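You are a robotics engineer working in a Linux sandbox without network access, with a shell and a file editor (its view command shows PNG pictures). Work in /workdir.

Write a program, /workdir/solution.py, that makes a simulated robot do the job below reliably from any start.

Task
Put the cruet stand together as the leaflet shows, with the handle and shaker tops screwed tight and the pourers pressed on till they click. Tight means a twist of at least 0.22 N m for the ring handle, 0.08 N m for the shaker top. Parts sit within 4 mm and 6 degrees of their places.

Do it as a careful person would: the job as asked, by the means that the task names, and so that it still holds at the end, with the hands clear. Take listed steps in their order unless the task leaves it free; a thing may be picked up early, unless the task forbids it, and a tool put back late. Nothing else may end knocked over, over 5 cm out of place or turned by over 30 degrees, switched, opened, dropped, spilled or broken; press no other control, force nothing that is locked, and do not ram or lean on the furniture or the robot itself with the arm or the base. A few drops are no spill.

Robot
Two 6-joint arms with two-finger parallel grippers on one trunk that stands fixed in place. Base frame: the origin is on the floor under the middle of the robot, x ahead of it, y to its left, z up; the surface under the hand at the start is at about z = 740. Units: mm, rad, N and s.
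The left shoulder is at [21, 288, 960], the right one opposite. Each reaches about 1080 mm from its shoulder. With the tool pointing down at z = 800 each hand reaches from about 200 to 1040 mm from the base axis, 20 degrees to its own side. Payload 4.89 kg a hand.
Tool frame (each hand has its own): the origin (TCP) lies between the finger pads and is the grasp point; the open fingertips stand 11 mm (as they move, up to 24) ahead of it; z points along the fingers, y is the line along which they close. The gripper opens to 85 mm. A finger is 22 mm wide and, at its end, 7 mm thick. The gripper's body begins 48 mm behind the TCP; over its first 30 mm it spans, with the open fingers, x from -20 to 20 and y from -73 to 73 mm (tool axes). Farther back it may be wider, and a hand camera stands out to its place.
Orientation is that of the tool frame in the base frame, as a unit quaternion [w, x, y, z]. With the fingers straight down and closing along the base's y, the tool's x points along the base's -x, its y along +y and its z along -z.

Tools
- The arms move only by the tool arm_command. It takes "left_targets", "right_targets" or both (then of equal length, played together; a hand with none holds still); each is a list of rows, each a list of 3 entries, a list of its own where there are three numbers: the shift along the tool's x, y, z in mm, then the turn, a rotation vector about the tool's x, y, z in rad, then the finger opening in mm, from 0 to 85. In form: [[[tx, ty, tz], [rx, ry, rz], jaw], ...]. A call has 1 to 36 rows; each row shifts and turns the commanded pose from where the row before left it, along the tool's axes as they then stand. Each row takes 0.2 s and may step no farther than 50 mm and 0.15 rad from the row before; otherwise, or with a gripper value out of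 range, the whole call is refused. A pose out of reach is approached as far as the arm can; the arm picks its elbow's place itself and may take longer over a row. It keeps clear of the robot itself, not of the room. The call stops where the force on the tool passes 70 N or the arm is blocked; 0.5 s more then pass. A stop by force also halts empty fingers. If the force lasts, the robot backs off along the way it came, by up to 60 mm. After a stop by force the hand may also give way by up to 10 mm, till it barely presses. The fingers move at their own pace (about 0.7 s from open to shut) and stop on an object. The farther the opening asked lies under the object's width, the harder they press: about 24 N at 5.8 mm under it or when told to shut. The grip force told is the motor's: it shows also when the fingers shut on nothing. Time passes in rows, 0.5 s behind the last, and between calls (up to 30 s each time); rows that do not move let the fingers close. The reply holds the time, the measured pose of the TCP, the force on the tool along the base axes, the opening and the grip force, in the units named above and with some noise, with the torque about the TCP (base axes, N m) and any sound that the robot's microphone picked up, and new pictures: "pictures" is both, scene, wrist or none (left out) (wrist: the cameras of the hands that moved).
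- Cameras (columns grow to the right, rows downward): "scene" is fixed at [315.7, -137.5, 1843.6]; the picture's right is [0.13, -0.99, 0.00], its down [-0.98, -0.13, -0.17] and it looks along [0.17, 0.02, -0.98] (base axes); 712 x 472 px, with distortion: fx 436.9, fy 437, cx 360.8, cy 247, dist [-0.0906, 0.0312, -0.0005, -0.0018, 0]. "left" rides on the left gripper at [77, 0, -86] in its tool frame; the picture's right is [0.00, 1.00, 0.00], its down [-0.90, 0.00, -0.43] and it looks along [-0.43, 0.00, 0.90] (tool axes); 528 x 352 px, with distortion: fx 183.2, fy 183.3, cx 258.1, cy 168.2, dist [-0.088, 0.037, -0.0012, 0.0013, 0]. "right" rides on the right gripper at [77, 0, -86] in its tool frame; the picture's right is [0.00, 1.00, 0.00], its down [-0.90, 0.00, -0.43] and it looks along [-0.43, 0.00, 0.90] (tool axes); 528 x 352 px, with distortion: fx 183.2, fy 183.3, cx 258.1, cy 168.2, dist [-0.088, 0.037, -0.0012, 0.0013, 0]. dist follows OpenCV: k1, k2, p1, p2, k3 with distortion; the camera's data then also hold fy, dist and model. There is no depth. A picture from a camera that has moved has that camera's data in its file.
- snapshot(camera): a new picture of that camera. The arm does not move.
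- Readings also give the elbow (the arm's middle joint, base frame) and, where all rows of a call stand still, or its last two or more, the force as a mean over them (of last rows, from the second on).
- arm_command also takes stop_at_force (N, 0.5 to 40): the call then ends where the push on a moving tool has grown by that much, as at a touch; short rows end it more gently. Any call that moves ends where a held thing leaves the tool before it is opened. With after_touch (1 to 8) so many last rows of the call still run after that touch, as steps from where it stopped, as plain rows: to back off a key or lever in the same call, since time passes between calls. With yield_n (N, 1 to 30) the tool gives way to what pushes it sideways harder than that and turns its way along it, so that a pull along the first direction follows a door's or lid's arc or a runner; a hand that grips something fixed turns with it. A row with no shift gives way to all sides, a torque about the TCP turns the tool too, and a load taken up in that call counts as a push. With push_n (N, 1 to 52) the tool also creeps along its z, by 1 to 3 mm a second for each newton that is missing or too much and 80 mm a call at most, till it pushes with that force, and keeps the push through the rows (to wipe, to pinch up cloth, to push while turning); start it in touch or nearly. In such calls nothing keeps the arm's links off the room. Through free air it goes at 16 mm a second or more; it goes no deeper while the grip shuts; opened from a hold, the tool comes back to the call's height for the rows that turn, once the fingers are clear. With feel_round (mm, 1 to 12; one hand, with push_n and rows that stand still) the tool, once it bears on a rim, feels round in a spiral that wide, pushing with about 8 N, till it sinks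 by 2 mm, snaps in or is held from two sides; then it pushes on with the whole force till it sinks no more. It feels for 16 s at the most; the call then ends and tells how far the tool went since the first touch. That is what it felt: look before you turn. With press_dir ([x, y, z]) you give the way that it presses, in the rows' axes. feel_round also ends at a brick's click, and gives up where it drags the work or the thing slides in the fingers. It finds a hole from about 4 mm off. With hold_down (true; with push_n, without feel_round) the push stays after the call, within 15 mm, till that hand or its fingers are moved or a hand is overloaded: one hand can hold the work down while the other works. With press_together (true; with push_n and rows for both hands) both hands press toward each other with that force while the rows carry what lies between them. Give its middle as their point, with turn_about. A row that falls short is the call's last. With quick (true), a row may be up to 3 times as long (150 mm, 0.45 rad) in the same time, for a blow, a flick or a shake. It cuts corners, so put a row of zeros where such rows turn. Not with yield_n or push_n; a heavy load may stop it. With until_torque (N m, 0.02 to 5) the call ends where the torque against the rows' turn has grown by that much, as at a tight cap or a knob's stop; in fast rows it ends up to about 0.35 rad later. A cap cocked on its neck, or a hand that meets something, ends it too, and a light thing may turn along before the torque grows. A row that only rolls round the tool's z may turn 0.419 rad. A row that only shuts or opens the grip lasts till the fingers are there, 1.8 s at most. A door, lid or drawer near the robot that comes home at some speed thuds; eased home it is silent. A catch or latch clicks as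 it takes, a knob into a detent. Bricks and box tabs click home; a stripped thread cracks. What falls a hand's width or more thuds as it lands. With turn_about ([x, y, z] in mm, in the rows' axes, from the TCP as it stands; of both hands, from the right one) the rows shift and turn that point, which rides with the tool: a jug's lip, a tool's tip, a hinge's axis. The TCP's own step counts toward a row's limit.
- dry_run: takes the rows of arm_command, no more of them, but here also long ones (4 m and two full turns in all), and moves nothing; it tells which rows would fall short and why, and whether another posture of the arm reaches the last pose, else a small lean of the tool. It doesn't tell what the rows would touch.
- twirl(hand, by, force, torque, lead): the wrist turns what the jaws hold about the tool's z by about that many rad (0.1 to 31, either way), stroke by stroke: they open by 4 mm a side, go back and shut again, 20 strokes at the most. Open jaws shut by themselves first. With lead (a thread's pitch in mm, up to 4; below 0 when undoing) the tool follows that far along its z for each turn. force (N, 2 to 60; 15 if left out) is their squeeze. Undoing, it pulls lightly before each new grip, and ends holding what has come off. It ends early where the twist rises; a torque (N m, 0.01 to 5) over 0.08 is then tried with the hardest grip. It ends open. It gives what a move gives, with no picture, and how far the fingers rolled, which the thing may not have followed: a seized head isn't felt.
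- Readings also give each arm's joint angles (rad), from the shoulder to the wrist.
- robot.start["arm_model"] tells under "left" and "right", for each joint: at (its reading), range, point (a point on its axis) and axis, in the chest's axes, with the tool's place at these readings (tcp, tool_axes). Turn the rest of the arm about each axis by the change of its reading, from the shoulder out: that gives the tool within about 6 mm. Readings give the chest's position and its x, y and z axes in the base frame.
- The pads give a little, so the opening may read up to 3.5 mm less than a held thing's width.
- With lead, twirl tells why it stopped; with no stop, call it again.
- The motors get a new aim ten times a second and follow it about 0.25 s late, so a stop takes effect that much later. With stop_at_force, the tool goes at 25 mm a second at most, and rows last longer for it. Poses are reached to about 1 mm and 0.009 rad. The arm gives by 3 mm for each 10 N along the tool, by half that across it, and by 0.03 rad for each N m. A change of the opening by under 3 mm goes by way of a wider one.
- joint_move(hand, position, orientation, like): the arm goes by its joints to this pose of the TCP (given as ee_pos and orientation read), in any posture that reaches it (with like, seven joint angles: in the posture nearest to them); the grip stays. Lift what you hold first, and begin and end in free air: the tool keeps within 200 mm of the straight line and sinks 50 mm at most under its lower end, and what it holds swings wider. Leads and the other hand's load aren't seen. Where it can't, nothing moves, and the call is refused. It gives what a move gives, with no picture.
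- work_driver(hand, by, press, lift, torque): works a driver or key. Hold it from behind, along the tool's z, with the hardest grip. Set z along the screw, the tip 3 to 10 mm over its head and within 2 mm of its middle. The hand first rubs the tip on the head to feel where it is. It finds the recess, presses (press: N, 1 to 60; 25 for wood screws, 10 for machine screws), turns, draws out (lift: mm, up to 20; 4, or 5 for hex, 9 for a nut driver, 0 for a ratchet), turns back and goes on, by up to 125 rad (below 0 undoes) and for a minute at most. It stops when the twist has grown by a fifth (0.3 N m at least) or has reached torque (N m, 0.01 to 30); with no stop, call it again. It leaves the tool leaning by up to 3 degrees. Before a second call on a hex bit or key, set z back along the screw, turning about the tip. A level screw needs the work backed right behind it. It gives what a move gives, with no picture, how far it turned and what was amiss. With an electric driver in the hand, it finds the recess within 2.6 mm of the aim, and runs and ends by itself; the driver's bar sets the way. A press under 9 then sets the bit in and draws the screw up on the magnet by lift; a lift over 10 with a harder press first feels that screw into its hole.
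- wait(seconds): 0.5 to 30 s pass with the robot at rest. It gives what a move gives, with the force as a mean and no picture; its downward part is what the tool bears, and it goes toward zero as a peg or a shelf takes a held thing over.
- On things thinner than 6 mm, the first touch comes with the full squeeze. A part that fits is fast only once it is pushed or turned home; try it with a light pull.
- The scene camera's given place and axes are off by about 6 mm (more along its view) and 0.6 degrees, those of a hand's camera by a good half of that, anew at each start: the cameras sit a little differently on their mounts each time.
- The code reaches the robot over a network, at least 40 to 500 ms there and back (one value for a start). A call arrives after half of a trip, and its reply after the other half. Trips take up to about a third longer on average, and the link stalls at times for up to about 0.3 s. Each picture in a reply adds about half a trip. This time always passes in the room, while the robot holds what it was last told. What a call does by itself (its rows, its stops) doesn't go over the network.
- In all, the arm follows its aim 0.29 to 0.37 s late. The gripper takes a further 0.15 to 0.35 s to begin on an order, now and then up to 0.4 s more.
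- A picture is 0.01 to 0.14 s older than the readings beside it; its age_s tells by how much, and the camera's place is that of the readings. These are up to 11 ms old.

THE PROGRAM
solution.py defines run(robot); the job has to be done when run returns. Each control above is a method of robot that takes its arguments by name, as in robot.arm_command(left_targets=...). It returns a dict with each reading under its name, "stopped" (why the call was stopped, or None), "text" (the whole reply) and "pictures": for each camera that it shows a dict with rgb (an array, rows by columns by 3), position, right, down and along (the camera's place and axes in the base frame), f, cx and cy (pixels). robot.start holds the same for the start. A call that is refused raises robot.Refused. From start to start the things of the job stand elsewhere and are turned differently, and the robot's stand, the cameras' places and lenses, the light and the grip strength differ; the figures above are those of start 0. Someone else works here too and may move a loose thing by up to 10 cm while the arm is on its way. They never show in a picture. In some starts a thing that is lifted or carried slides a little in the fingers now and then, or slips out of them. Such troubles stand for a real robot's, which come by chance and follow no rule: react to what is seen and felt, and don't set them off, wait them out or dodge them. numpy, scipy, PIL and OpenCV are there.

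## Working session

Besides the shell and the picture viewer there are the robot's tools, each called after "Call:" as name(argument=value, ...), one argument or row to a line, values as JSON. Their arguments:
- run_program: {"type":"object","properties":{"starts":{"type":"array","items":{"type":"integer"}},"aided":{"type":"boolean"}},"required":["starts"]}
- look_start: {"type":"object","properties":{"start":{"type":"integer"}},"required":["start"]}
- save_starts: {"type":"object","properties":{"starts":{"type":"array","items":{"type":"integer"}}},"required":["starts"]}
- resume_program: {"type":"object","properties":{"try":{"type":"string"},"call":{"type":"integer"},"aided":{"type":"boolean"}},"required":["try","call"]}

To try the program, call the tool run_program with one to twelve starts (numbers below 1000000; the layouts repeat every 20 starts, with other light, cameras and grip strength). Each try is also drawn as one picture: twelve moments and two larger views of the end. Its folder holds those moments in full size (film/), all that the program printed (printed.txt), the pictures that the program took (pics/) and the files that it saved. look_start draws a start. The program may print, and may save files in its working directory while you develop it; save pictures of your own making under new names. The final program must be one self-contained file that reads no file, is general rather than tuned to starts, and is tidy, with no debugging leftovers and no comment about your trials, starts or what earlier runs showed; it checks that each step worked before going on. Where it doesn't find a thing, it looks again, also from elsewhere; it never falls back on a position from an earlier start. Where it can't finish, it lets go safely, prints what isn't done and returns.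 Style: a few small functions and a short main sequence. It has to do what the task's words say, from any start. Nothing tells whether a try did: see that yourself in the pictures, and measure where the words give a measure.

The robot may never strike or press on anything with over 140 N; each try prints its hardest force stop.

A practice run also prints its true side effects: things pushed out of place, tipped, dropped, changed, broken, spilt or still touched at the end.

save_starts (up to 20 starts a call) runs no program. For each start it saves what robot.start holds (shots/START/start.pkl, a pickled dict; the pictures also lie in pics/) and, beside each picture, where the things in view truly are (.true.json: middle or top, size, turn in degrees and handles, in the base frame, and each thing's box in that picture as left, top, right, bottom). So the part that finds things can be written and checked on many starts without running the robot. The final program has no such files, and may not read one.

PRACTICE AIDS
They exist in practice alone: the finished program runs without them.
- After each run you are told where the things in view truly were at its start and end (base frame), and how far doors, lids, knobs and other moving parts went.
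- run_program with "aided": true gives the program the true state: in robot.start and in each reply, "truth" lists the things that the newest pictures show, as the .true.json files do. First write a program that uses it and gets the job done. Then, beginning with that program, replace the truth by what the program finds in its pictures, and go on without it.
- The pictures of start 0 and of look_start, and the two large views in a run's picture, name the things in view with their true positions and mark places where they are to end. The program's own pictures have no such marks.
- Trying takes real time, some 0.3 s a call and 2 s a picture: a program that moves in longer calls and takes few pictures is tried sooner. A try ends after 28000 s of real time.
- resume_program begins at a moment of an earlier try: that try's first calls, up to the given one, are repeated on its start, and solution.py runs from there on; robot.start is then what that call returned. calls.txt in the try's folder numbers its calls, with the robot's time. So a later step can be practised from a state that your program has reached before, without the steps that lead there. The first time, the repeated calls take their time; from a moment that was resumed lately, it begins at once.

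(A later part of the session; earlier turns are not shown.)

```bash
cd /workdir; cat src/10_head.py src/25_arm.py src/50_plan.py
```

```text
"""Puts the cruet stand together as its leaflet shows.

The hand cameras are calibrated on the leaflet, the parts are found by fitting their outlines to several
pictures, and each part is then picked, checked in the hand, lowered by feel, fastened and checked in its place.
Lengths are in mm, angles in rad, forces in N; a pose is a 4 x 4 matrix.
"""
from collections import Counter
from contextlib import suppress
from copy import copy
from dataclasses import dataclass
from functools import lru_cache
from itertools import combinations, islice, product

import cv2
import numpy as np
from scipy.optimize import least_squares, linprog
from scipy.spatial.transform import Rotation

TABLE = 740.0
MAT = 9.0
X, Y, Z = np.eye(3)
DEG = np.pi / 180


class Trouble(Exception):
    """A step did not go as planned."""


# ---------------------------------------------------------------------------------------------- poses

def turn(vector):
    return Rotation.from_rotvec(vector).as_matrix()


def turn_vector(axes):
    return Rotation.from_matrix(axes).as_rotvec()


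def pose(place=(0, 0, 0), axes=np.eye(3)):
    T = np.eye(4)
    T[:3, :3], T[:3, 3] = axes, place
    return T


def spin(angle):
    return pose(axes=turn(Z * angle))


def shifted(T, by):
    return pose(T[:3, 3] + by, T[:3, :3])


def apply(T, points):
    return (np.reshape(points, (-1, 3)) @ T[:3, :3].T + T[:3, 3]).reshape(np.shape(points))


def inverse(T):
    return pose(-T[:3, 3] @ T[:3, :3], T[:3, :3].T)


def length(v):
    return np.sqrt(np.einsum("...i,...i", v, v))


def unit(v):
    return v / np.maximum(length(v), 1e-9)[..., None]


def wrap(angle):
    return (angle + np.pi) % (2 * np.pi) - np.pi


def swing(a, b):
    """The turn vector of the least turn that takes direction a to direction b."""
    across = np.cross(a, b)
    return unit(across) * np.arctan2(length(across), a @ b)


def lean_of(T):
    return np.arccos(np.clip(T[2, 2], -1, 1))


def upright(T, about):
    return pose(apply(T, about), turn(swing(T[:3, 2], Z)) @ T[:3, :3]) @ pose(-about)


def standing(T, place):
    """The upright pose at a place with the heading of T."""
    return pose(place, upright(T, 0 * Z)[:3, :3])


def angle_between(A, B):
    return length(turn_vector(A[:3, :3].T @ B[:3, :3]))


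def shoulder(sign):
    return np.array([60, sign * 420, 960])


def wrist_axes(place, way, sign):
    """The axes of the elbow and of the middle wrist joint for a tool at a place that points a given way."""
    out = (place - 242 * way - shoulder(sign))[:2]
    heading = np.arctan2(out[1], out[0]) + sign * np.arcsin(134 / max(length(out), 134))
    left = np.array([-np.sin(heading), np.cos(heading), 0])
    return left, unit(np.cross(way, left))


def aimed(place, way, roll, sign):
    """The pose of a tool whose last joint stands at a given roll."""
    axis = wrist_axes(place, way, sign)[1]
    return pose(place, np.c_[-axis, np.cross(axis, way), way]) @ spin(roll)


def rolled(T, roll, sign):
    return aimed(T[:3, 3], T[:3, 2], roll, sign)


def roll_of(T, sign):
    axis = wrist_axes(T[:3, 3], T[:3, 2], sign)[1]
    return np.arctan2(axis @ T[:3, 1], -axis @ T[:3, 0])


def arm_balls(T, sign):
    """The wrist and forearm as balls for a pose of the tool, or None where that arm does not reach it."""
    left, axis = wrist_axes(T[:3, 3], T[:3, 2], sign)
    start, wrist = shoulder(sign), apply(T, -242 * Z)
    end = wrist - 100 * axis + sign * 134 * left
    reach = length(end - start)
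    if length((wrist - start)[:2]) < 290 or not 250 < reach < 806 or abs(roll_of(T, sign)) > 2.82 \
            or abs(T[:3, 2] @ left) > 0.85 or T[2, 2] > -0.2:
        return None
    along = (reach ** 2 + 425 ** 2 - 392 ** 2) / (2 * reach)
    way = unit(end - start)
    elbow = start + along * way + np.sqrt(425 ** 2 - along ** 2) * np.cross(way, left)
    joints = [wrist, wrist - 50 * axis, wrist - 100 * axis, wrist - 100 * axis + sign * 67 * left]
    return np.c_[np.vstack([joints, np.linspace(end, elbow, 7)]), np.full(11, 58)]


def path(A, B, sign, step):
    """Poses from A, not included, to B that a row can take and that keep the last joint within its range."""
    a, b = (np.r_[T[:3, 3], swing(-Z, T[:3, 2]), roll_of(T, sign)] for T in (A, B))
    count = int(length((b - a)[:3]) / step) + 1
    while True:
        poses = [aimed(v[:3], -turn(v[3:6])[:, 2], v[6], sign) for v in np.linspace(a, b, count + 1)]
        most = max(map(angle_between, poses, poses[1:]))
        if most < 0.145:
            return poses[1:]
        count = int(count * most / 0.14) + 1
        if count > 150:
            raise Trouble("the wrist cannot turn that way")


# ----------------------------------------------------------------------------------------------- grips

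@dataclass
class Grip:
    """A way to hold a part: the tool's pose in the part's frame, the width held, how much it is disliked,
    in how many even turns about the part's axis it can be had, and how much wider the fingers open to let go."""
    T: np.ndarray
    width: float
    cost: float = 0.0
    spins: int = 24
    spare: float = 9.0

    @property
    def release(self):
        return self.width + self.spare

    @property
    def straight(self):
        return self.T[2, 2] < -0.999


def grip_at(frame, width, tilt, depth):
    """Holds the frame's origin this deep behind the fingertips, tilted about the line of closing."""
    return frame @ pose(axes=turn(Y * tilt * DEG) @ DOWN) @ pose(Z * (depth - tip_reach(width)))


def band_grips(width, top, heights, tilts=(0, 12, 25, 45, 60, 72), spins=24):
    """Grips across a round band that ends at a height, with the lowest corner of the fingers at given heights."""
    grips = []
    for (rank, height), tilt in product(enumerate(heights), sorted({s * t for t in tilts for s in (-1, 1)})):
        cos, sin = np.cos(tilt * DEG), max(abs(np.sin(tilt * DEG)), 1e-6)
        for depth in (8, 4)[:1 + (abs(tilt) > 30)]:
            middle = height + depth * cos + 11 * sin
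            held = min(top, middle + min(27 / cos, 11 / sin)) - middle + min(depth / cos, 11 / sin)
            if held > 4:
                cost = abs(tilt) / 50 + 5 / held + 0.1 * rank + 0.2 * (depth < 8)
                grips.append(Grip(grip_at(pose(Z * middle), width, tilt, depth), width, cost, spins))
    return grips


def side_grips(width, height, cost=0.0):
    """Grips for a part that lies or is upside down, which serve only to lay it elsewhere."""
    return [Grip(grip_at(pose(Z * height), width, side * tilt, depth), width, cost + 0.3 * (depth < 7))
            for tilt in (90, 110, 135, 150) for side in (-1, 1) for depth in (7, 3)]


def end_grips(shape):
    """Grips from end to end of a part that lies against something."""
    frame = pose(shape.middle, turn(X * np.pi / 2))
    return [Grip(grip_at(frame, shape.height, 0, depth), shape.height, 2.5 - depth / 5) for depth in (5, 0, -4)]


def gallery_grips():
    """One finger in the pot's ring and one in a cruet's, so that each bears on its ring with both edges."""
    grips = []
    for side, flip, tilt in product((-1, 1), (0, np.pi), (0, -6, 6, -12, 12, -16, 16)):
        along = unit(np.array([side * CRUET_X, BACK_Y - POT_Y, 0]))
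        frame = pose([0, POT_Y, 6.5] + 36.3 * along, np.c_[np.cross(along, Z), along, Z]) @ spin(flip)
        grips.append(Grip(grip_at(frame, 34, tilt, 5.5 - abs(tilt) / 6.5), 34, abs(tilt) / 25, 1))
    return grips


def foot_grips(*ways):
    """Grips across the foot of a handle that lies on its ring, each given by its tilt, height and depth."""
    across = spin(np.pi / 2)
    return [Grip(grip_at(pose(Z * height) @ across, 24, side * tilt, depth - less), 24, 1.5 + less / 4, 2, 32)
            for tilt, height, depth in ways for side in (-1, 1) for less in (0, 3)]


GRIPS = {
    COASTER: band_grips(53, 9, [1.4, 3.2], (0, 8)), GALLERY: gallery_grips(), STEM: band_grips(18, 85, [62, 35]),
    HANDLE: band_grips(24, 11, [1.2], (0, 12, 25), 2) + foot_grips((50, 0, 4), (60, 1.5, 5), (70, 2.5, 6.5))
    + [Grip(grip_at(pose(Z * 34), 6, tilt, 11), 6, 2.5 + abs(tilt) / 50, 2) for tilt in (0, -25, 25)],
    POT: band_grips(42, 54, [39, 15]), LINER: band_grips(33, 64, [52, 22]),
    LID: band_grips(14, 28, [18], (0, 12)) + band_grips(42, 12, [1.2], (12, 25, 45, 60, 72)),
    SHAKER: band_grips(34, 62, [42, 22]), TOP: band_grips(35, 11, [1.2]), CRUET: band_grips(46, 60, [42, 32]),
    POURER: band_grips(27, 14, [1.2])}
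SIDE_GRIPS = {
    STEM: side_grips(18, 42), HANDLE: foot_grips((88, 3, 8.5), (103, 3, 7.5), (120, 2, 5), (135, 4, 3)),
    POT: side_grips(42, 20) + end_grips(POT), LINER: side_grips(33, 25) + end_grips(LINER), LID: side_grips(42, 5),
    SHAKER: side_grips(34, 25) + end_grips(SHAKER), TOP: side_grips(35, 5), POURER: side_grips(27, 7),
    CRUET: side_grips(46, 35) + side_grips(46, 14, 0.6)}

# The handle is tight four turns and 26 degrees from the start of its thread, which lies 3 degrees behind the heading
# at which it is lowered. Its ring is then to be in line with the base.
THREAD_START = 26 * DEG
ANY_HEADING = np.arange(24) * np.pi / 12
HEADINGS = {GALLERY: [0.0], HANDLE: THREAD_START - 3 * DEG + np.array([0, np.pi])}


def least_gaps(things, balls):
    """For each thing, its least gap to any of the balls, up to 20."""
    points, radii = np.asfortranarray(balls[:, :3]), balls[:, 3].copy()
    low, high = (points - radii[:, None]).min(0) - 20, (points + radii[:, None]).max(0) + 20
    return np.array([(clearance([thing], points, radii + 20) - radii).min() for thing in things
                     if (thing.bounds[0] < high).all() and (thing.bounds[1] > low).all()] + [20])


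def placed_balls(T, opening, sign, rise=0.0):
    """The balls of hand and arm as the hand goes straight up from a pose, or None where that is out of reach."""
    arm = [arm_balls(shifted(T, Z * z), sign) for z in (0, rise)]
    if arm[0] is None or arm[1] is None:
        return None
    balls = np.vstack(hand_balls(round(opening)))
    balls = np.c_[apply(T, balls[:, :3]), balls[:, 3] + 2 * (balls[:, 3] > 6)]
    return np.vstack([balls + [0, 0, z, 0] for z in np.arange(0, rise + 60 if rise else 1, 14)] + arm)


def risk(T, opening, sign, things, rise=0.0):
    """How near hand and arm come to the things: infinite where they would touch one or do not reach."""
    balls = placed_balls(T, opening, sign, rise)
    if balls is None or (balls[:, 2] - balls[:, 3]).min() < TABLE:
        return np.inf
    gaps = least_gaps(things, balls)
    return np.inf if gaps.min() < 0.3 else np.exp(-gaps / 4).sum()


def rise_clear(part, T, hold):
    """How far a hand must go up from holding a part at a pose for its fingertips to be over the part."""
    return apply(T, part.shape.points)[:, 2].max() - apply(T @ hold, 24 * Z)[2] + 20


@dataclass
class Plan:
    """Which hand takes a part, how, how far open, and in what attitude and at what heading it sets it down."""
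    hand: object
    grip: Grip
    hold: np.ndarray
    opening: float
    attitude: np.ndarray
    twist: float = 0.0


def strain(T, sign):
    """A dislike for poses at the end of the arm's reach or of the wrist's roll."""
    return (length((apply(T, -242 * Z) - shoulder(sign))[:2]) / 900) ** 4 + 0.02 * roll_of(T, sign) ** 2


def grounded(T, grip, sign, things):
    """Whether the closed fingers would bear on the table, a board or the base."""
    ground = [thing for thing in things if thing.colour in ("wood", "slate", "marble")]
    return risk(T, grip.width, sign, ground) == np.inf


def best_pick(part, grip, sign, things):
    """The cost, the hold and the opening of the safest way to take a part with a grip."""
    options = [(np.inf, None, None)]
    level = np.arctan2(part.T[2, 1], part.T[2, 0]) if grip.spins > 2 else 0.0
    for angle in level + np.linspace(0, 2 * np.pi, grip.spins, endpoint=False):
        hold = spin(angle) @ grip.T
        T = part.T @ hold
        if T[2, 2] < -0.45 and not grounded(T, grip, sign, things):
            for opening in (min(85, grip.width + 16), grip.width + 9):
                cost = risk(T, opening, sign, things + [part], rise_clear(part, part.T, hold))
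                options.append((cost + strain(T, sign), hold, opening))
                if cost < 1.5:
                    break
    return min(options, key=lambda option: option[0])


def laid(part, hold, lean):
    """The pose over a spot in which a held part touches the table at a lean, with the fingers level."""
    about = hold[:3, 1] if abs(hold[2, 1]) < 0.5 else hold[:3, 0]
    axes = min((turn(about * side * lean) for side in (-1, 1)), key=lambda axes: axes[2] @ hold[:3, 2])
    return pose([*-(axes @ part.shape.middle)[:2], -(part.shape.points @ axes[2]).min()], axes)


def best_twist(plan, seat, things, drop, twists=ANY_HEADING):
    """The cost and the heading of the safest way to lower a part by some way to a seat."""
    options = [(np.inf, 0.0)]
    for twist in twists:
        T, sign = seat @ spin(twist) @ plan.attitude @ plan.hold, plan.hand.sign
        if not grounded(T, plan.grip, sign, things):
            options.append((risk(T, plan.grip.release, sign, things, drop) + strain(T, sign), twist))
    return min(options)


def plan_move(part, seat, hands, things, drop, grips, lean=0.0, twists=ANY_HEADING):
    """The best plan to put a part on a seat at a lean, with one of the grips and at one of the headings, or None."""
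    best, least = None, np.inf
    for grip, hand in product(sorted(grips, key=lambda grip: grip.cost), hands):
        cost = grip.cost + hand.shyness + 0.3 * sum((old.hand is hand) + (old.grip is grip) for old in part.tried)
        if cost + 0.8 < least:
            picking, hold, opening = best_pick(part, grip, hand.sign, things)
            if cost + picking + 0.3 < least:
                plan = Plan(hand, grip, hold, opening, laid(part, hold, lean) if lean else np.eye(4))
                placing, plan.twist = best_twist(plan, seat, things, drop, twists)
                if cost + picking + placing < least:
                    best, least = plan, cost + picking + placing
    return best
```

```bash
cd /workdir; cat src/60_hand.py src/70_room.py
```

```text
# ----------------------------------------------------------------------------------------------- moving

CRUISE = 165
STILL = [0.0, 0.0, 0.0]


class Hand:
    """One arm with its gripper and camera."""

    def __init__(self, robot, side):
        self.robot, self.side, self.sign = robot, side, 1 if side == "left" else -1
        self.jaw, self.gain, self.shyness, self.heard = 85.0, 1.0, 0.0, ""
        self.part = self.plan = None
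        self.take(robot.start)
        camera = robot.start["pictures"][side]
        self.mount = inverse(self.T) @ pose(camera["position"], np.c_[camera["right"], camera["down"], camera["along"]])

    def take(self, reply):
        w, *xyz = reply[self.side + "_orientation"]
        self.T = pose(reply[self.side + "_ee_pos"], Rotation.from_quat([*xyz, w]).as_matrix())
        self.opening, self.moment = reply[self.side + "_opening"], np.array(reply[self.side + "_moment"])
        self.force = np.array(reply.get(self.side + "_mean force", reply[self.side + "_force"]))
        self.picture = reply["pictures"].get(self.side)
        self.heard += "".join(line for line in reply["text"].splitlines() if "heard" in line)

    @property
    def roll(self):
        return roll_of(self.T, self.sign)

    def holds(self):
        return self.part is not None and abs(self.opening - self.plan.grip.width) < 5

    def send(self, rows, **options):
        """Plays rows of (shift, turn). Gives True where a limit that was asked for ended them."""
        for first in range(0, len(rows), 36):
            targets = [[list(shift), list(roll), self.jaw] for shift, roll in rows[first:first + 36]]
            reply = self.robot.arm_command(**{self.side + "_targets": targets}, **options)
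            self.take(reply)
            why = reply["stopped"]
            if why and ("asked" in why or "feel_round" in options and "limit" not in why and self.holds()):
                return True
            if why and ("left the tool" not in why or self.part):
                raise Trouble(f"the {self.side} hand was stopped: {why}")
        return False

    def pause(self, rows=1, **options):
        return self.send([(STILL, STILL)] * rows, **options)

    def set_jaw(self, opening):
        self.jaw = float(opening)
        self.pause(2)

    def move(self, *goals, step=40, **options):
        poses = [self.T]
        for goal in goals:
            poses += path(poses[-1], goal, self.sign, step) + [goal] * (len(goals) > 1)
        steps = [inverse(a) @ b for a, b in zip(poses, poses[1:])]
        return self.send([(D[:3, 3], turn_vector(D[:3, :3])) for D in steps], **options)

    def settle(self, goal, within=0.8):
        """Takes out what the arm missed a pose by. It overshoots small steps, so they are made short."""
        for _ in range(3):
            miss = inverse(self.T) @ goal
            shift, roll = miss[:3, 3], turn_vector(miss[:3, :3])
            if length(shift) > 15:
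                raise Trouble(f"the {self.side} hand does not reach its place")
            if length(shift * [1, 1, 0.7]) < within and length(roll) < within / 60:
                return
            self.send([(shift - unit(shift) * min(0.6, length(shift) / 3), roll * 0.5 * (length(roll) > 0.008))])

    def twist(self, angle, step, **options):
        count = int(abs(angle) / step) + 1
        return self.send([(STILL, Z * angle / count)] * count, **options)

    def view(self):
        self.pause(pictures="wrist")
        return View(self.picture, self.T, self.opening, self.mount, self.gain)

    def balls(self, T):
        """The balls of hand, arm and load at a pose, or None where it is out of reach."""
        balls = placed_balls(T, self.opening, self.sign)
        if balls is None or self.part is None:
            return balls
        load = apply(T @ inverse(self.plan.hold), self.part.shape.points[::4])
        return np.vstack([balls, np.c_[load, np.full(len(load), 2)]])

    def lifted(self, T, height):
        """The pose over T with hand and load at a height, drawn toward the shoulder where it is out of reach."""
        low = np.vstack(hand_balls(round(self.opening)))[:, :3]
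        if self.part:
            low = np.vstack([low, apply(inverse(self.plan.hold), self.part.shape.points)])
        T = shifted(T, Z * max(0, TABLE + height - apply(T, low)[:, 2].min()))
        inward = unit((shoulder(self.sign) - T[:3, 3]) * [1, 1, 0])
        for back in range(0, 150, 15):
            if arm_balls(shifted(T, inward * back), self.sign) is not None:
                return shifted(T, inward * back)
        return T

    def way_clear(self, A, B, things, margin):
        if length((A - B)[:2, 3]) < 3 and angle_between(A, B) < 0.03:
            return True
        balls = [self.balls(T) for T in path(A, B, self.sign, 25)]
        return all(b is not None for b in balls) and least_gaps(things, np.vstack(balls)).min() > margin

    def travel(self, goal, things, within=1.5):
        """Goes up, across and down to a pose, as low as is safe."""
        for height, detour in product(range(CRUISE, 400, 35), (False, True)):
            a, b = self.lifted(self.T, height), self.lifted(goal, height)
            via = [self.lifted(aimed([560, (a[1, 3] + b[1, 3]) / 2, a[2, 3]], -Z, 0, self.sign), height)] * detour
            corners = [self.T, a, *via, b, goal]
            margins = [0] + [8] * (1 + detour) + [0]
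            if all(self.way_clear(A, B, things, m) for A, B, m in zip(corners, corners[1:], margins)):
                self.move(*corners[1:])
                return self.settle(goal, within)
        raise Trouble(f"there is no free way for the {self.side} hand")


# --------------------------------------------------------------------------------------------- the room

@dataclass(eq=False)
class Part(Thing):
    """A part with its place in the stand, the height at which it first meets the stand when lowered,
    what guides it there, and how far it has then still to be screwed down."""
    place: tuple = (0, 0, 0)
    entry: float = 0.0
    guide: str = None
    thread: float = 0.0
    seated: bool = False
    tight: bool = False
    tried: tuple = ()
    laid: int = 0

    @property
    def done(self):
        return self.seated and (self.tight or not self.thread)

    def miss(self, off):
        """How far an offset from its place counts; a part may stand high on its thread till it is tight."""
        return length(off - Z * np.clip(off[2], 0, self.thread * (not self.tight)))


def leaflet_parts():
    """The parts in the order of the leaflet's steps."""
    def part(name, shape, colour, *rest):
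        return Part(name, shape, colour, None, (), *rest)

    return [
        part("left coaster", COASTER, "cork", (-CRUET_X, BACK_Y, DECK), 23),
        part("right coaster", COASTER, "cork", (CRUET_X, BACK_Y, DECK), 23),
        part("gallery", GALLERY, "steel", (0, 0, SHELF), 153),
        part("stem", STEM, "walnut", (0, BACK_Y, 58), 153),
        part("ring handle", HANDLE, "steel", (0, BACK_Y, 143), 153, None, 4),
        part("pot", POT, "yellow", (0, POT_Y, DECK), 56, "gallery"),
        part("liner", LINER, "blue", (0, POT_Y, 25), 74, "pot"),
        part("lid", LID, "yellow", (0, POT_Y, 81), 89, "liner"),
        part("salt shaker", SHAKER, "white", (-SHAKER_X, SHAKER_Y, DECK), 56, "gallery"),
        part("pepper shaker", SHAKER, "black", (SHAKER_X, SHAKER_Y, DECK), 56, "gallery"),
        part("salt top", TOP, "steel", (-SHAKER_X, SHAKER_Y, 82), 90, "salt shaker", 5),
        part("pepper top", TOP, "steel", (SHAKER_X, SHAKER_Y, 82), 90, "pepper shaker", 5),
        part("green cruet", CRUET, "green", (-CRUET_X, BACK_Y, 29), 56, "gallery"),
        part("red cruet", CRUET, "red", (CRUET_X, BACK_Y, 29), 56, "gallery"),
        part("green pourer", POURER, "green", (-CRUET_X, BACK_Y, 121), 131, "green cruet"),
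        part("red pourer", POURER, "red", (CRUET_X, BACK_Y, 121), 131, "red cruet")]


# First looks of each hand: x, distance from the middle toward its own side, turn outward and pitch in degrees.
SURVEY = [(460, 400, 0, -10), (460, 130, 0, -10), (620, 130, 20, -10), (620, 400, 0, -10), (780, 380, 40, 5),
          (780, 200, 0, 5), (740, 130, 70, 20), (740, 20, -40, 10), (720, 60, 0, 40)]
# Large and boldly coloured things are looked for first, so that their edges do not mislead later.
SEARCH_ORDER = [BASE, BOARD, GALLERY, CRUET, POT, LINER, SHAKER, LID, POURER, STEM, HANDLE, TOP, COASTER]
GONE, STILL_THERE, FOUND, SURE = 0.25, 0.4, 0.55, 0.8


class Room:
    """The hands, and what is known of the things."""

    def __init__(self, robot):
        self.hands = [Hand(robot, side) for side in ("left", "right")]
        self.base, self.boards = Thing("base", BASE, "marble"), [Thing("board", BOARD, "slate") for _ in range(2)]
        self.parts = {part.name: part for part in leaflet_parts()}
        self.leaflet, self.walls = Thing("leaflet", LEAFLET), []
        self.area = np.array([[250.0, -570], [1000, 620]])
        self.active = self.measured_by = None

    def things(self, *but):
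        but += tuple(hand.part for hand in self.hands)
        return [thing for thing in (self.leaflet, *self.boards, self.base, *self.parts.values())
                if thing.T is not None and thing not in but]

    def obstacles(self, *but):
        return self.walls + self.things(*but)

    def loose(self, *but):
        return [thing for thing in self.things(*but) if isinstance(thing, Part) and not thing.seated]

    def seat(self, part):
        """Where a part is to end, centred on what guides it."""
        T, guide = self.base.T @ pose(part.place), self.parts.get(part.guide)
        if guide and guide.seated:
            T[:2, 3] = apply(guide.T, np.subtract(part.place, guide.place))[:2]
        return T

    def in_place(self, part):
        return bool(part.miss((part.T - self.seat(part))[:3, 3]) < 3 and lean_of(part.T) < 0.06)

    def exposed(self):
        """The seated parts that nothing holds, so that a falling thing may knock them out of place."""
        return [part for part in self.parts.values() if part.seated
                and (part.shape is LID or part.shape is COASTER and not self.parts["gallery"].seated)]

    def load(self, *things):
        """The seated parts, where the base is among the things."""
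        return [part for part in self.parts.values() if part.seated and self.base in things]

    def put(self, thing, T):
        for part in self.load(thing):
            part.T = T @ inverse(thing.T) @ part.T
        thing.T = T

    def park(self, hand):
        y = np.clip(self.area[1, 1] - 230, 380, 520) if hand.sign > 0 else -480
        hand.travel(pose([420, y, 1090], DOWN), self.obstacles(), 10)

    def use(self, hand):
        """Gets the other hand out of the way."""
        if self.active not in (None, hand):
            self.park(self.active)
        self.active = hand
        for each in self.hands:
            each.shyness = 0.2 * (each is not hand)

    def nearest_hand(self, point):
        return min(self.hands, key=lambda hand: length(point - shoulder(hand.sign)) + 300 * hand.shyness)

    def look(self, hand, point, roll, height=80, target=None):
        """A view of a point from as near as is safe, with about a given roll of the wrist."""
        self.use(hand)
        inward, options = unit((shoulder(hand.sign) - point) * [1, 1, 0]), []
        for up, back, more in product(range(0, 240, 30), range(0, 200, 45), (0, -0.5, 0.5, -1, 1)):
            T = aimed(point + Z * (height + up) + inward * back, -Z, roll + more, hand.sign)
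            x, y, z = apply(inverse(T), point) - hand.mount[:3, 3]
            if -0.1 * z < -x < z and abs(y) < z:
                sight = np.linspace(point, apply(T, hand.mount[:3, 3]), 50)
                hidden = target is not None and clearance(self.things(target), sight, 1.0).min() < 0
                options.append((up + 0.8 * back + 50 * abs(more) + 120 * hidden, T))
        for _, T in sorted(options, key=lambda option: option[0]):
            balls = [hand.balls(T), placed_balls(T, 85, hand.sign), placed_balls(T, 25, hand.sign)]
            if balls[0] is not None and all(least_gaps(self.obstacles(), b).min() > gap
                                            for b, gap in zip(balls, (14 if hand.part else 4, 14, 2))):
                hand.travel(T, self.obstacles(), 10)
                hand.jaw = hand.jaw if hand.part else 85.0
                return hand.view()
        raise Trouble("there is no place to look from")

    def look_at_ends(self, hand, part):
        """Slanting views of the two ends of a part that lies."""
        views = []
        for along in np.outer([1, -1], unit(part.T[:3, 2] * (X + Y))):
            point = part.middle + along * (part.shape.height / 2 + 35)
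            facing = pose(point, np.c_[along, np.cross(along, Z), -Z])
            with suppress(Trouble):
                views.append(self.look(hand, point, roll_of(facing, hand.sign)))
        return views

    def first_looks(self, hand):
        """Flies a hand over its half of the table and calibrates its camera; gives the views and feature points."""
        self.use(hand)
        views = []
        for x, out, yaw, pitch in SURVEY:
            axes = turn(-Z * hand.sign * yaw * DEG) @ turn(-Y * pitch * DEG) @ DOWN
            hand.move(pose([x, 60 + hand.sign * out, 965], axes))
            views.append(hand.view())
        hand.move(pose([620, 60 + hand.sign * 150, 1010], DOWN))
        hand.mount, points = calibrate(views, hand.mount)
        hand.gain = colour_gain([View(view.picture, view.tool, view.opening, hand.mount) for view in views])
        return [View(view.picture, view.tool, view.opening, hand.mount, hand.gain) for view in views], points

    def survey(self):
        """Finds the table, the walls beside and behind it, the leaflet and all the things."""
        for hand in self.hands:
            hand.move(pose([420, hand.sign * 400, 1090], DOWN))
        self.walls = [Thing("trunk", Shape(Slab((380, 380, 1600), 150)), T=np.eye(4))]
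        views, points = zip(*map(self.first_looks, self.hands))
        self.map_out(sum(views, []), np.vstack(points))
        if self.missing():
            self.find(self.missing(), sum(views, []) + self.look_all_over(), self.area)
        if self.base.T is None:
            raise Trouble("the base is not to be seen")

    def map_out(self, views, points):
        self.leaflet.T, self.area = find_leaflet(views, points), find_table(views)
        middle, size = self.area.mean(0), self.area[1] - self.area[0]
        self.walls += [Thing("table", Shape(Slab((*size + 10, 40))), "wood", pose([*middle, TABLE - 40])),
                       Thing("wall", Shape(Slab((2000, 200, 2000))), T=pose([800, self.area[1, 1] + 108, 0])),
                       Thing("wall", Shape(Slab((200, 2000, 2000))), T=pose([self.area[1, 0] + 108, 0, 0]))]
        self.find(self.missing(), views, self.area)

    def missing(self):
        return [thing for thing in (self.base, *self.boards, *self.parts.values()) if thing.T is None]

    def look_all_over(self):
        low, high = self.area[0] + 170, self.area[1] - 170
        views = []
        for row, y in enumerate(np.linspace(high[1], low[1], 4)):
            for x, roll in zip(np.linspace(low[0], high[0], 3)[::(-1) ** row], (1.2, 0, -1.2)):
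                point = np.array([x, y, TABLE])
                with suppress(Trouble):
                    views.append(self.look(self.nearest_hand(point), point, roll, 230))
        return views

    def find(self, wanted, views, area, levels=(TABLE,)):
        """Searches the views for the wanted things; True where all were found. Others keep the pose they had.
        A handle and a top look much alike, so one that is in doubt waits till the rest have been placed."""
        area = np.clip(area, self.area[0] + 18, self.area[1] - 18)
        fields, lost = {view: view.field for view in views}, sorted(wanted, key=lambda t: SEARCH_ORDER.index(t.shape))
        explain(fields, self.things(*lost, *self.load(*lost)))
        queue = [(thing, SURE if thing.shape in (HANDLE, TOP) and thing is not lost[-1] else FOUND) for thing in lost]
        for thing, least in queue:
            worth, T, others = 0.0, None, self.things(*lost, *self.load(*lost))
            for level in levels:
                if worth < SURE:
                    found = search(laden(thing, self.load(thing)), views, others, fields, area, level)
                    worth, T = found if found[0] > worth else (worth, T)
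            if worth > least:
                self.put(thing, self.rested(thing, T, nearest_views(views, apply(T, thing.shape.middle), 5)))
                lost.remove(thing)
                explain(fields, [thing, *self.load(thing)])
            elif least > FOUND:
                queue.append((thing, FOUND))
        return not lost

    def find_again(self, thing):
        """Looks for a thing round the place where it last was, and then all over the table.
        A part that is nowhere else may stand in its place, where it is harder to make out."""
        if thing.T is not None:
            point = np.array([*thing.middle[:2], TABLE])
            hand = self.active if self.active.part else self.nearest_hand(point)
            views = [self.look(hand, point, roll, 200) for roll in (-2.1, 0, 2.1)]
            if self.review(views, point, 350, thing):
                return
        if not (self.review(self.look_all_over(), np.array([*self.area.mean(0), TABLE]), 900, thing)
                or isinstance(thing, Part) and self.look_in_place(thing)):
            raise Trouble(f"the {thing.name} is not to be found")

    def review(self, views, point, radius, wanted=None):
        """Checks the things round a point and searches for those that have moved; True where the wanted is found."""
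        lost, before = [wanted] * (wanted is not None), wanted and wanted.T
        for thing in [self.base, *self.loose()]:
            near = nearest_views(views, thing.middle, 3)
            if thing is not wanted and near and length(thing.middle - point) < radius:
                worth, count = merit(thing, thing.T, near, self.things(thing))
                if count > 50 and worth < STILL_THERE and not self.confirm(thing, near) and worth < GONE:
                    lost.append(thing)
        if self.base in lost:
            self.measured_by = None
        if lost:
            levels = TABLE + np.unique([0, DECK, SHELF, wanted.place[2]] if isinstance(wanted, Part) else [0])
            self.find(lost, views, point[:2] + np.array([[-1], [1]]) * (radius + 110), levels)
        return wanted is not None and wanted.T is not before

    def rested(self, thing, T, views):
        """Puts a fitted pose the right way round, straight where it nearly is, and on what lies just under it."""
        T = right_way_round(thing, T, views, self.things(thing))
        if thing.shape in (GALLERY, COASTER):
            flat = laid_flat(thing.shape, T, [board for board in self.boards if board.T is not None])
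            if length(apply(flat, thing.shape.points) - apply(T, thing.shape.points)).mean() < 3.5:
                return flat
        if thing.shape is GALLERY:
            return T
        if lean_of(T) < 0.11:
            T = fit(thing.shape, upright(T, thing.shape.middle), views, self.things(thing), (2, 2, 2, 0, 0, 0.02),
                    (1.3, 1, 0.7))
        elif thing.shape is HANDLE and lean_of(T) > 1:
            T = T @ spin(np.arctan(-T[2, 0] / T[2, 1]))
            T = fit(HANDLE, T, views, self.things(thing), (3, 3, 3, 0.03, 0.1, 0.01), frame=T)
        ground = [other for other in self.obstacles(thing)
                  if other.colour == "wood" or other.shape is BOARD is not thing.shape]
        gap = clearance(ground, apply(T, thing.shape.points)).min()
        return shifted(T, -Z * gap) if gap < 4.5 else T

    def confirm(self, thing, views):
        """Fits a thing to fresh views; False where they, or the last of them, do not show it near its pose."""
        others = self.things(thing)
        slack = (4, 4, 0.5, 0, 0, 0.05) if thing is self.base else (4, 4, 3, 0.1, 0.1, 0.05)
        T = fit(thing.shape, thing.T, views, others, slack)
        latest, count = merit(thing, T, views[-1:], others)
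        if merit(thing, T, views, others)[0] < STILL_THERE or count > 40 and latest < STILL_THERE / 2:
            return False
        self.put(thing, self.rested(thing, T, views))
        return True

    def make_sure(self, part, views):
        """Confirms a part in close views, searching them afresh where they leave a doubt.
        Where they do not show it, gives False and looks for it elsewhere."""
        if self.confirm(part, views) and merit(part, part.T, views, self.things(part))[0] > SURE:
            return True
        self.find([part], views, part.middle[:2] + np.array([[-45], [45]]))
        if self.confirm(part, views):
            return True
        print(f"The {part.name} is not where it was seen; looking for it.")
        part.refuted += (part.middle,)
        self.find_again(part)
        return False

    def measure_stand(self, hand, fresh=()):
        """Measures the stand and the seated parts from two sides; gives the fresh parts that are not in place."""
        for _ in range(3):
            views = [self.look(hand, apply(self.base.T, DECK * Z), roll, 140)
                     for roll in sorted((-1.5, 1.5), key=lambda roll: abs(roll - hand.roll))]
            if self.confirm(self.base, views):
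                break
            self.find_again(self.base)
        else:
            raise Trouble("the base is not to be seen")
        self.measured_by = hand
        guides = [part.guide for part in self.parts.values() if not part.seated]
        watched = [part for part in self.parts.values() if part in fresh or part.seated and part.name in guides]
        doubted = [part for part in watched if not self.seen_in_place(part, views) and part in fresh]
        return [part for part in doubted if not self.look_in_place(part)]

    def look_in_place(self, part):
        """Whether close looks from three sides show a part in its place."""
        point = apply(self.seat(part), part.shape.middle)
        return self.seen_in_place(part, [self.look(self.active, point, roll) for roll in (-2, 0, 2)])

    def seen_in_place(self, part, views):
        """Whether the views show a part in its place rather than near it or not at all; notes its play."""
        def worth(T):
            return merit(part, T, views, others)[0] - 0.04 * part.miss(T[:3, 3] - seat)

        others, seat = self.things(part), self.seat(part)[:3, 3]
        base = fit(BASE, self.base.T, views, self.things(self.base), (0, 0, 3, 0, 0, 0), (1.3, 1))
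        seat[2] += base[2, 3] - self.base.T[2, 3]
        T, turning = standing(part.T if part.tight else self.base.T, seat), part.shape is HANDLE and not part.tight
        if turning:
            T = max((T @ spin(angle) for angle in np.arange(18) * np.pi / 18), key=worth)
        slack = (3, 3, 3, 0, 0, 0.05 if turning else 0.01)
        T = max(T, *(fit(part.shape, T, views, others, slack, r) for r in ((1.3, 1), (4, 3, 2, 1.3, 1))), key=worth)
        if part.miss(T[:3, 3] - seat) > 4 or worth(T) < (0.8 * STILL_THERE if part.shape is SHAKER else FOUND):
            return False
        play = (T[:3, 3] - seat) * (X + Y)
        part.T = pose(self.seat(part)[:3, 3] + play * np.interp(length(play), [1.2, 3], [0.8, 0]), T[:3, :3])
        return True

    def free_spots(self, part):
        """Flat, free places to stand a part on, the handiest first and well apart."""
        grid = floor_grid(self.area[0] + 110, self.area[1] - 110, 20, TABLE).reshape(-1, 3)
        t, radius = np.arange(16) * np.pi / 8, max(part.shape.girth, part.shape.height / 2)
        rim = grid[:, None] + np.c_[np.cos(t), np.sin(t), 0 * t] * (radius + 12) + 4 * Z
        on = clearance([board for board in self.boards if board.T is not None], rim) < 0
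        grid[on.all(1), 2] += MAT
        others = [thing for thing in self.things(part) if thing.shape is not BOARD]
        room = clearance(others, grid + 10 * Z, 200.0) - radius
        cost = 0.3 * length(grid - part.middle) + length(grid - [560, self.base.T[1, 3], TABLE]) \
            - 4 * np.minimum(room, 90)
        cost[(on.any(1) & ~on.all(1)) | (room < 30)] = np.inf
        while np.isfinite(cost.min()):
            spot = grid[cost.argmin()]
            cost[length(grid - spot) < 110] = np.inf
            yield pose(spot)
```

```bash
cd /workdir; cat src/80_job.py
```

```text
# --------------------------------------------------------------------------------- picking and placing

ROCKING = 0.55


def pick_up(room, part, plan):
    """Looks at a part from two sides and lifts it; False where it no longer lies as planned."""
    hand, planned = plan.hand, part.T @ plan.hold
    roll, rise = roll_of(planned, hand.sign), rise_clear(part, part.T, plan.hold)
    views = room.look_at_ends(hand, part) if 1 < lean_of(part.T) < 2.5 else []
    views.append(room.look(hand, part.middle, roll - np.copysign(1.5, roll), 80, part))
    hand.set_jaw(plan.opening)
    hand.travel(shifted(planned, Z * rise), room.obstacles(), 3)
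    views.append(hand.view())
    if not room.make_sure(part, views):
        return False
    room.review(views, part.middle, 200)
    T = part.T @ plan.hold
    if length((T - planned)[:3, 3]) > 12 or angle_between(T, planned) > 0.25 \
            or risk(T, plan.opening, hand.sign, room.obstacles(), rise) == np.inf:
        return False
    part.tried += (plan,)
    hand.settle(shifted(T, Z * rise), 1.2)
    if hand.move(T, step=4, stop_at_force=8):
        raise Trouble(f"the fingers met something on their way to the {part.name}")
    hand.settle(T, 1)
    hand.set_jaw(0)
    if abs(hand.opening - plan.grip.width) > 4:
        raise Trouble(f"the fingers closed to {hand.opening:.0f} mm on the {part.name}")
    miss = inverse(T) @ hand.T
    plan.hold = plan.hold @ pose(miss[:3, 3] * (X + Z), turn(turn_vector(miss[:3, :3]) * Y))
    hand.part, hand.plan = part, plan
    hand.move(shifted(hand.T, Z * rise), step=12)
    return True


def check_hold(hand, views):
    """Notes where the views agree that the held part has slid along its axis or swung between the fingers."""
    part, plan, believed = hand.part, hand.plan, inverse(hand.plan.hold)
    if not hand.holds():
        raise Trouble(f"the {part.name} has left the fingers")
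    views = [View(view.picture, np.eye(4), view.opening, hand.mount, hand.gain) for view in views]
    pads = pose(Z * 14, np.c_[np.cross(Y, believed[:3, 2]), Y, believed[:3, 2]])
    T = fit(part.shape, believed, views, (), (0.15, 0.3, 4, 0.002, 0.05, 0.002), (5, 3, 2, 1.3, 1), pads)
    gains = [merit(part, T, [view], ())[0] - merit(part, believed, [view], ())[0] for view in views]
    slid = length((apply(plan.hold @ T, part.shape.points) - part.shape.points) * [1, 1, 0.65]).mean()
    if slid > 2 and min(gains) > 0.12 and np.mean(gains) > 0.24:
        print(f"The {part.name} has slid in the fingers.")
        plan.hold = inverse(T)


def tool_at(hand, seat, height=0.0):
    """The pose of the tool when its part is at a height over a seat."""
    return seat @ pose(Z * height) @ spin(hand.plan.twist) @ hand.plan.attitude @ hand.plan.hold


def lower(hand, seat):
    """Lowers the held part by feel to its seat or its thread, feeling round where it lands on a rim."""
    part, up, high = hand.part, seat[:3, 2], np.inf
    goal, near = tool_at(hand, seat, part.thread), np.clip((part.entry - part.place[2]) / 3, 2, 5)
    for attempt in range(7):
        hand.move(shifted(goal, -4 * up), step=1.5, stop_at_force=10 if attempt else 6)
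        before, high = high, (hand.T - goal)[:3, 3] @ up
        if high > 2 and before - high < 1:
            if high < near:
                return
            hand.pause(2, push_n=8, feel_round=4, press_dir=list(-up @ hand.T[:3, :3]))
            high = (hand.T - goal)[:3, 3] @ up
            goal = shifted(hand.T, -high * up)
        if high < 2:
            return
    raise Trouble(f"the {part.name} does not go down to its place")


def let_go(hand, seat):
    """Opens the fingers and lifts them off the part."""
    part, plan = hand.part, hand.plan
    part.T, hand.part = standing(hand.T @ inverse(plan.attitude @ plan.hold), seat[:3, 3]) @ plan.attitude, None
    hand.set_jaw(plan.grip.release)
    hand.move(shifted(hand.T, Z * rise_clear(part, part.T, plan.hold)), step=12)


def set_down(room, hand, spot):
    hand.travel(tool_at(hand, spot, 90), room.obstacles(), 10)
    views = [hand.view()]
    hand.move(tool_at(hand, spot, 25), step=12)
    check_hold(hand, views + [hand.view()])
    hand.move(tool_at(hand, spot, 15))
    hand.move(tool_at(hand, spot, -6), step=1.5, stop_at_force=4)
    part = hand.part
    let_go(hand, spot)
    part.T, part.tried = part.T if lean_of(part.T) > 1 else standing(part.T, spot[:3, 3]), ()


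def set_aside(room, part):
    """Stands a part on a free spot, or lets a squat one rock upright there, or else lays it there, on another
    spot each time. False where no hand can get at it."""
    leans = [0.0]
    if lean_of(part.T) > 1 and part.shape in SIDE_GRIPS:
        leans += [ROCKING] * (part.shape in (LID, TOP, POURER))
        leans += [lean_of(part.T) if 1.2 < lean_of(part.T) < 2.5 else np.pi / 2]
    for lean, spot in product(leans, islice(room.free_spots(part), part.laid % 4, part.laid % 4 + 4)):
        grips = GRIPS[part.shape] + (SIDE_GRIPS[part.shape] if lean else [])
        plan = plan_move(part, spot, room.hands, room.obstacles(part), 40, grips, lean)
        if plan:
            print(f"{'Laying' if lean > ROCKING else 'Standing'} the {part.name} on a free spot.")
            if pick_up(room, part, plan):
                set_down(room, plan.hand, spot)
                part.laid += lean > ROCKING
            return True
    return False


def resting_on(room, part):
    """A loose part that leans on a part or lies over it, if there is one."""
    above = (part.points[::3] + Z * np.arange(6, 100, 6)[:, None, None]).reshape(-1, 3)
    for other in room.loose(part):
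        leans = 0.15 < lean_of(other.T) < 1.2 and other.middle[2] > part.middle[2] - 5 \
            and other.shape.height > 2 * other.shape.girth and clearance([other], part.points).min() < 3
        if leans or clearance([other], above).min() < -1:
            return other
    return None


def make_way(room, part):
    """Takes a close look at a part that no hand can get at, and sets a neighbour of it aside."""
    hand, before = room.nearest_hand(part.middle), part.T
    seen = room.make_sure(part, [room.look(hand, part.middle, roll, 80, part) for roll in (-1, 1)])
    if seen and length((part.T - before)[:3, 3]) < 5 and abs(lean_of(part.T) - lean_of(before)) < 0.15:
        gaps = {other: clearance([other], part.points).min() for other in room.loose(part)}
        if not any(set_aside(room, other) for other in sorted(gaps, key=gaps.get) if gaps[other] < 45):
            raise Trouble(f"no hand can get at the {part.name}")


def put_in(room, part, plan):
    """Carries the held part over its place, makes sure of the stand and the hold, and lowers it."""
    hand, entry = plan.hand, part.entry - part.place[2]
    if part.shape is TOP:
        first, last = free_rolls(room, hand, part, plan.hold, plan.grip.release)
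        plan.twist += roll_of(tool_at(hand, room.seat(part)), hand.sign) - first
    for _ in range(2):
        hand.travel(hand.lifted(tool_at(hand, room.seat(part), entry + 40), CRUISE), room.obstacles(), 4)
        views = [hand.view()]
        if merit(room.base, room.base.T, views, room.things(room.base))[0] > STILL_THERE:
            break
        room.measure_stand(hand)
    seat = room.seat(part)
    hand.travel(tool_at(hand, seat, entry + 25), room.obstacles(), 4)
    check_hold(hand, views + [hand.view()])
    if hand.move(tool_at(hand, seat, entry + 5), step=4, stop_at_force=8):
        raise Trouble(f"the {part.name} met something over its place")
    hand.settle(tool_at(hand, seat, entry + 5))
    hand.heard = ""
    lower(hand, seat)
    if part.shape is TOP:
        hand.twist(last - hand.roll, 0.14, push_n=5)
    if part.shape is POURER:
        press_pourer(hand)
    let_go(hand, seat)


# ------------------------------------------------------------------------------------------ fastening

ON_RING = grip_at(pose(Z * 30), 6, 0, 6)


def free_rolls(room, hand, part, hold, opening):
    """The longest range of the wrist's roll, up to half a turn, over which the hand is free at a part's place."""
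    T, things = room.seat(part) @ hold, room.obstacles(part, room.parts.get(part.guide))
    best, first = (0.0, 0.0), None
    for roll in np.arange(-2.6, 2.61, 0.1):
        balls = placed_balls(rolled(T, roll, hand.sign), opening, hand.sign, 10)
        if balls is None or least_gaps(things, balls).min() < 2.5:
            first = None
            continue
        first = roll if first is None else first
        if min(roll - first, np.pi) > best[1] - best[0]:
            best = (first, min(roll, first + np.pi))
    if best[1] - best[0] < 0.6:
        raise Trouble(f"there is no room to turn the {part.name}")
    return best


def reach_round(room, hand, T, opening):
    """Opens the fingers and takes them to a pose round a part on the stand."""
    if length((T - hand.T)[:3, 3]) > 10:
        hand.travel(shifted(T, Z * 40), room.obstacles())
        hand.set_jaw(opening)
        if hand.move(T, step=4, stop_at_force=8):
            raise Trouble("the fingers met something on their way down")
    else:
        hand.set_jaw(opening)
        hand.twist(roll_of(T, hand.sign) - hand.roll, 0.3)
    hand.settle(T, 1)


def close_on(hand, width, jaw=0):
    hand.set_jaw(jaw)
    if abs(hand.opening - max(width, jaw)) > 4.5:
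        raise Trouble(f"the fingers closed to {hand.opening:.0f} mm instead of {width}")


def twist_reaches(hand, torque):
    """Turns on in small steps; True once the twist has stayed over a torque."""
    felt = [0.0, 0.0]
    while hand.roll < 2.75 and len(felt) < 22:
        hand.twist(0.035, 1)
        felt.append(hand.moment[2])
        if np.mean(felt[-3:]) > torque or min(felt[-2:]) > torque + 0.04:
            return True
        if len(felt) > 7 and np.mean(felt[-5:]) < 0.05:
            break
    return False


def grip_ring(room, hand, part, jaw):
    """Closes the fingers flat on the handle's ring, with the wrist well back."""
    T = part.T @ ON_RING
    reach_round(room, hand, rolled(T, (roll_of(T, hand.sign) + 2.2) % np.pi - 2.2, hand.sign), 58)
    close_on(hand, 6, jaw)


def true_up(room, hand, part):
    """Feels for the start of the handle's thread. Where that is at the wrong heading, lifts the handle and presses
    it on anew, coming from behind, since the thread catches again only after a forward turn."""
    if not room.look_in_place(part):
        raise Trouble("the ring handle is not seen on its post")
    grip_ring(room, hand, part, 0)
    hand.twist(-0.2, 0.04, until_torque=0.1)
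    miss = wrap(2 * (roll_of(room.seat(part) @ spin(THREAD_START) @ ON_RING, hand.sign) - hand.roll)) / 2
    roll = hand.roll + miss + np.pi * (hand.roll + miss < -2.3)
    if abs(miss) > 2 * DEG and not hand.move(shifted(hand.T, Z * 4), step=1, stop_at_force=10):
        for goal in (roll - 0.45, roll):
            hand.twist(goal - hand.roll, 0.1)
        hand.move(shifted(hand.T, -Z * 9), step=1, stop_at_force=8)
    part.T = standing(hand.T @ inverse(ON_RING), part.T[:3, 3])


def screw_handle(room, hand, part):
    """Turns the ring between the fingers like a key, half a turn at a time, and grips it to make it tight."""
    true_up(room, hand, part)
    for stroke in range(16):
        grip_ring(room, hand, part, 8 if stroke else 0)
        tight = hand.twist(2.0 - hand.roll, 0.14, until_torque=0.12, **({} if stroke else {"push_n": 6}))
        if tight:
            hand.set_jaw(0)
            tight = twist_reaches(hand, 0.29)
        part.T = standing(hand.T @ inverse(ON_RING), part.T[:3, 3])
        if tight:
            hand.set_jaw(30)
            return hand.move(shifted(hand.T, Z * 50), step=12)
    raise Trouble("the ring handle does not get tight")


def screw_top(room, hand, part):
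    """Runs a top down its thread. The shaker then turns along, so the last turn is made pressing it on the base."""
    around = grip_at(pose(Z * 9), 35, 0, 4.5)
    first, last = free_rolls(room, hand, part, around, 44)
    for _ in range(int(11 / (last - first)) + 1):
        reach_round(room, hand, rolled(room.seat(part) @ around, first, hand.sign), 44)
        close_on(hand, 35)
        hand.twist(last - hand.roll, 0.14, push_n=7)
    hand.set_jaw(44)
    for _ in range(4):
        if press_and_turn(room, hand, part, 0.1):
            return
    raise Trouble(f"the {part.name} does not get tight")


def press_and_turn(room, hand, part, torque):
    """Presses the fingertips on a top's dome and turns; True once the twist has stayed over a torque."""
    dome = grip_at(pose(Z * 13), 22, 0, 0)
    T, felt = room.seat(part) @ dome, []
    first, last = free_rolls(room, hand, part, dome, 26)
    hand.move(shifted(hand.T, Z * (T[2, 3] + 12 - hand.T[2, 3])), step=12)
    hand.jaw = 22.0
    over = rolled(shifted(T, Z * 12), first, hand.sign)
    hand.move(over)
    hand.settle(over)
    hand.move(over @ pose(Z * 16), step=0.8, stop_at_force=4)
    for push in (15, 25, 25, 32) + (37,) * 8:
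        back = (np.r_[(T - hand.T)[:2, 3], 0] @ hand.T[:3, :3], swing(hand.T[:3, 2], T[:3, 2]) @ hand.T[:3, :3])
        hand.send([back] + [(STILL, Z * min(0.045, (last - first) / 50) * (push > 20))] * 5, push_n=push)
        felt += [hand.moment[2]] * (push > 30)
        tight = len(felt) > 3 and np.mean(felt[-5:]) > torque
        if tight or hand.opening > 28 or hand.roll > last - 0.22:
            break
    hand.move(shifted(hand.T, Z * 15), step=4)
    hand.move(shifted(hand.T, Z * 20))
    return tight


def press_pourer(hand):
    """Pushes the held pourer till it clicks."""
    for push in (6, 10, 14):
        if "snap" in hand.heard or "click" in hand.heard:
            return
        hand.pause(5, push_n=push, press_dir=list(-Z @ hand.T[:3, :3]))
    if "snap" not in hand.heard and "click" not in hand.heard:
        raise Trouble(f"the {hand.part.name} does not click")


# ---------------------------------------------------------------------------------------------- the job

def plan_step(room, part):
    """The plan that takes a part straight to its place, or None after something was moved to make that possible."""
    if part.T is None:
        room.find_again(part)
    blocker = resting_on(room, part)
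    if blocker and set_aside(room, blocker):
        return None
    if lean_of(part.T) < 0.18 or part.shape is HANDLE:
        grips = [grip for grip in GRIPS[part.shape] if grip.straight or part.shape is not TOP]
        plan = plan_move(part, room.seat(part), room.hands, room.obstacles(part), part.entry - part.place[2] + 15,
                         grips, twists=HEADINGS.get(part.shape, ANY_HEADING))
        if plan:
            return plan
    if not set_aside(room, part):
        make_way(room, part)
    return None


def locate(room, part):
    """Finds a part that has gone astray; it may have come to rest in its place."""
    part.seated = False
    room.find_again(part)
    part.seated = room.in_place(part) and (part.tight or part.shape is not POURER)
    part.tight &= part.seated


def verify(room, parts):
    """Measures the stand and looks for those of the parts that are not seen in their places."""
    for part in room.measure_stand(room.active, parts):
        print(f"The {part.name} is not seen in its place; looking for it.")
        locate(room, part)


def bring(room, part):
    """One attempt to bring a part to its place."""
    plan = plan_step(room, part)
    if plan and room.measured_by is not plan.hand:
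        room.measure_stand(plan.hand)
    if plan and pick_up(room, part, plan):
        put_in(room, part, plan)
        part.seated, part.tight = True, part.shape is POURER
        verify(room, [part])


def fasten(room, part):
    hand = room.nearest_hand(part.middle)
    room.use(hand)
    if room.measured_by is not hand:
        room.measure_stand(hand)
    (screw_handle if part.shape is HANDLE else screw_top)(room, hand, part)
    part.tight = True
    if room.measure_stand(hand, [part]):
        part.tight = False
        raise Trouble(f"the {part.name} is tight but not down in its place")


def free_hand(room):
    """Sets down what the hand holds, or opens it and lifts it; gives the part that it has lost, if any."""
    hand = room.active
    hand.pause()
    if hand.holds():
        hand.move(shifted(hand.T, Z * 20), step=5)
        for spot in islice(room.free_spots(hand.part), 12):
            cost, hand.plan.twist = best_twist(hand.plan, spot, room.obstacles(), 40)
            if cost < np.inf:
                return set_down(room, hand, spot)
        raise Trouble(f"there is no place to set the {hand.part.name} down")
    lost, hand.part = hand.part, None
    if lost:
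        lost.T = pose([*hand.T[:2, 3], TABLE])
    hand.set_jaw(min(85, hand.opening + 9))
    hand.move(shifted(hand.T, Z * 30), step=8)
    return lost


def recover(room, part):
    """Frees the hand after trouble, finds the part again and checks the stand."""
    lost, room.measured_by = free_hand(room), None
    if lost or not part.seated:
        locate(room, lost or part)
    verify(room, room.exposed() + [part] * part.seated)


def to_do(room):
    return [part for part in room.parts.values() if not part.done]


def assemble(room):
    """Works on the first part that is not done, and tries again after trouble."""
    attempts, troubled = Counter(), None
    while to_do(room):
        part = to_do(room)[0]
        attempts[part] += 1
        if attempts[part] > 24:
            raise Trouble(f"the {part.name} could not be put in place")
        try:
            if troubled:
                recover(room, troubled)
                troubled = None
            else:
                (fasten if part.seated else bring)(room, part)
        except (Trouble, ValueError) as trouble:
            print(f"Trouble: {trouble}.")
            troubled = troubled or part
            attempts[part, str(trouble)] += 1
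            if attempts[part, str(trouble)] > 3:
                raise
        if part.done:
            print(f"The {part.name} is in place.")


def run(robot):
    room = Room(robot)
    try:
        room.survey()
        assemble(room)
    except Exception as trouble:
        print(f"Giving up: {trouble}. Not done:", ", ".join(part.name for part in to_do(room)))
        with suppress(Trouble, robot.Refused):
            free_hand(room)
    with suppress(Trouble):
        room.park(room.active)
```

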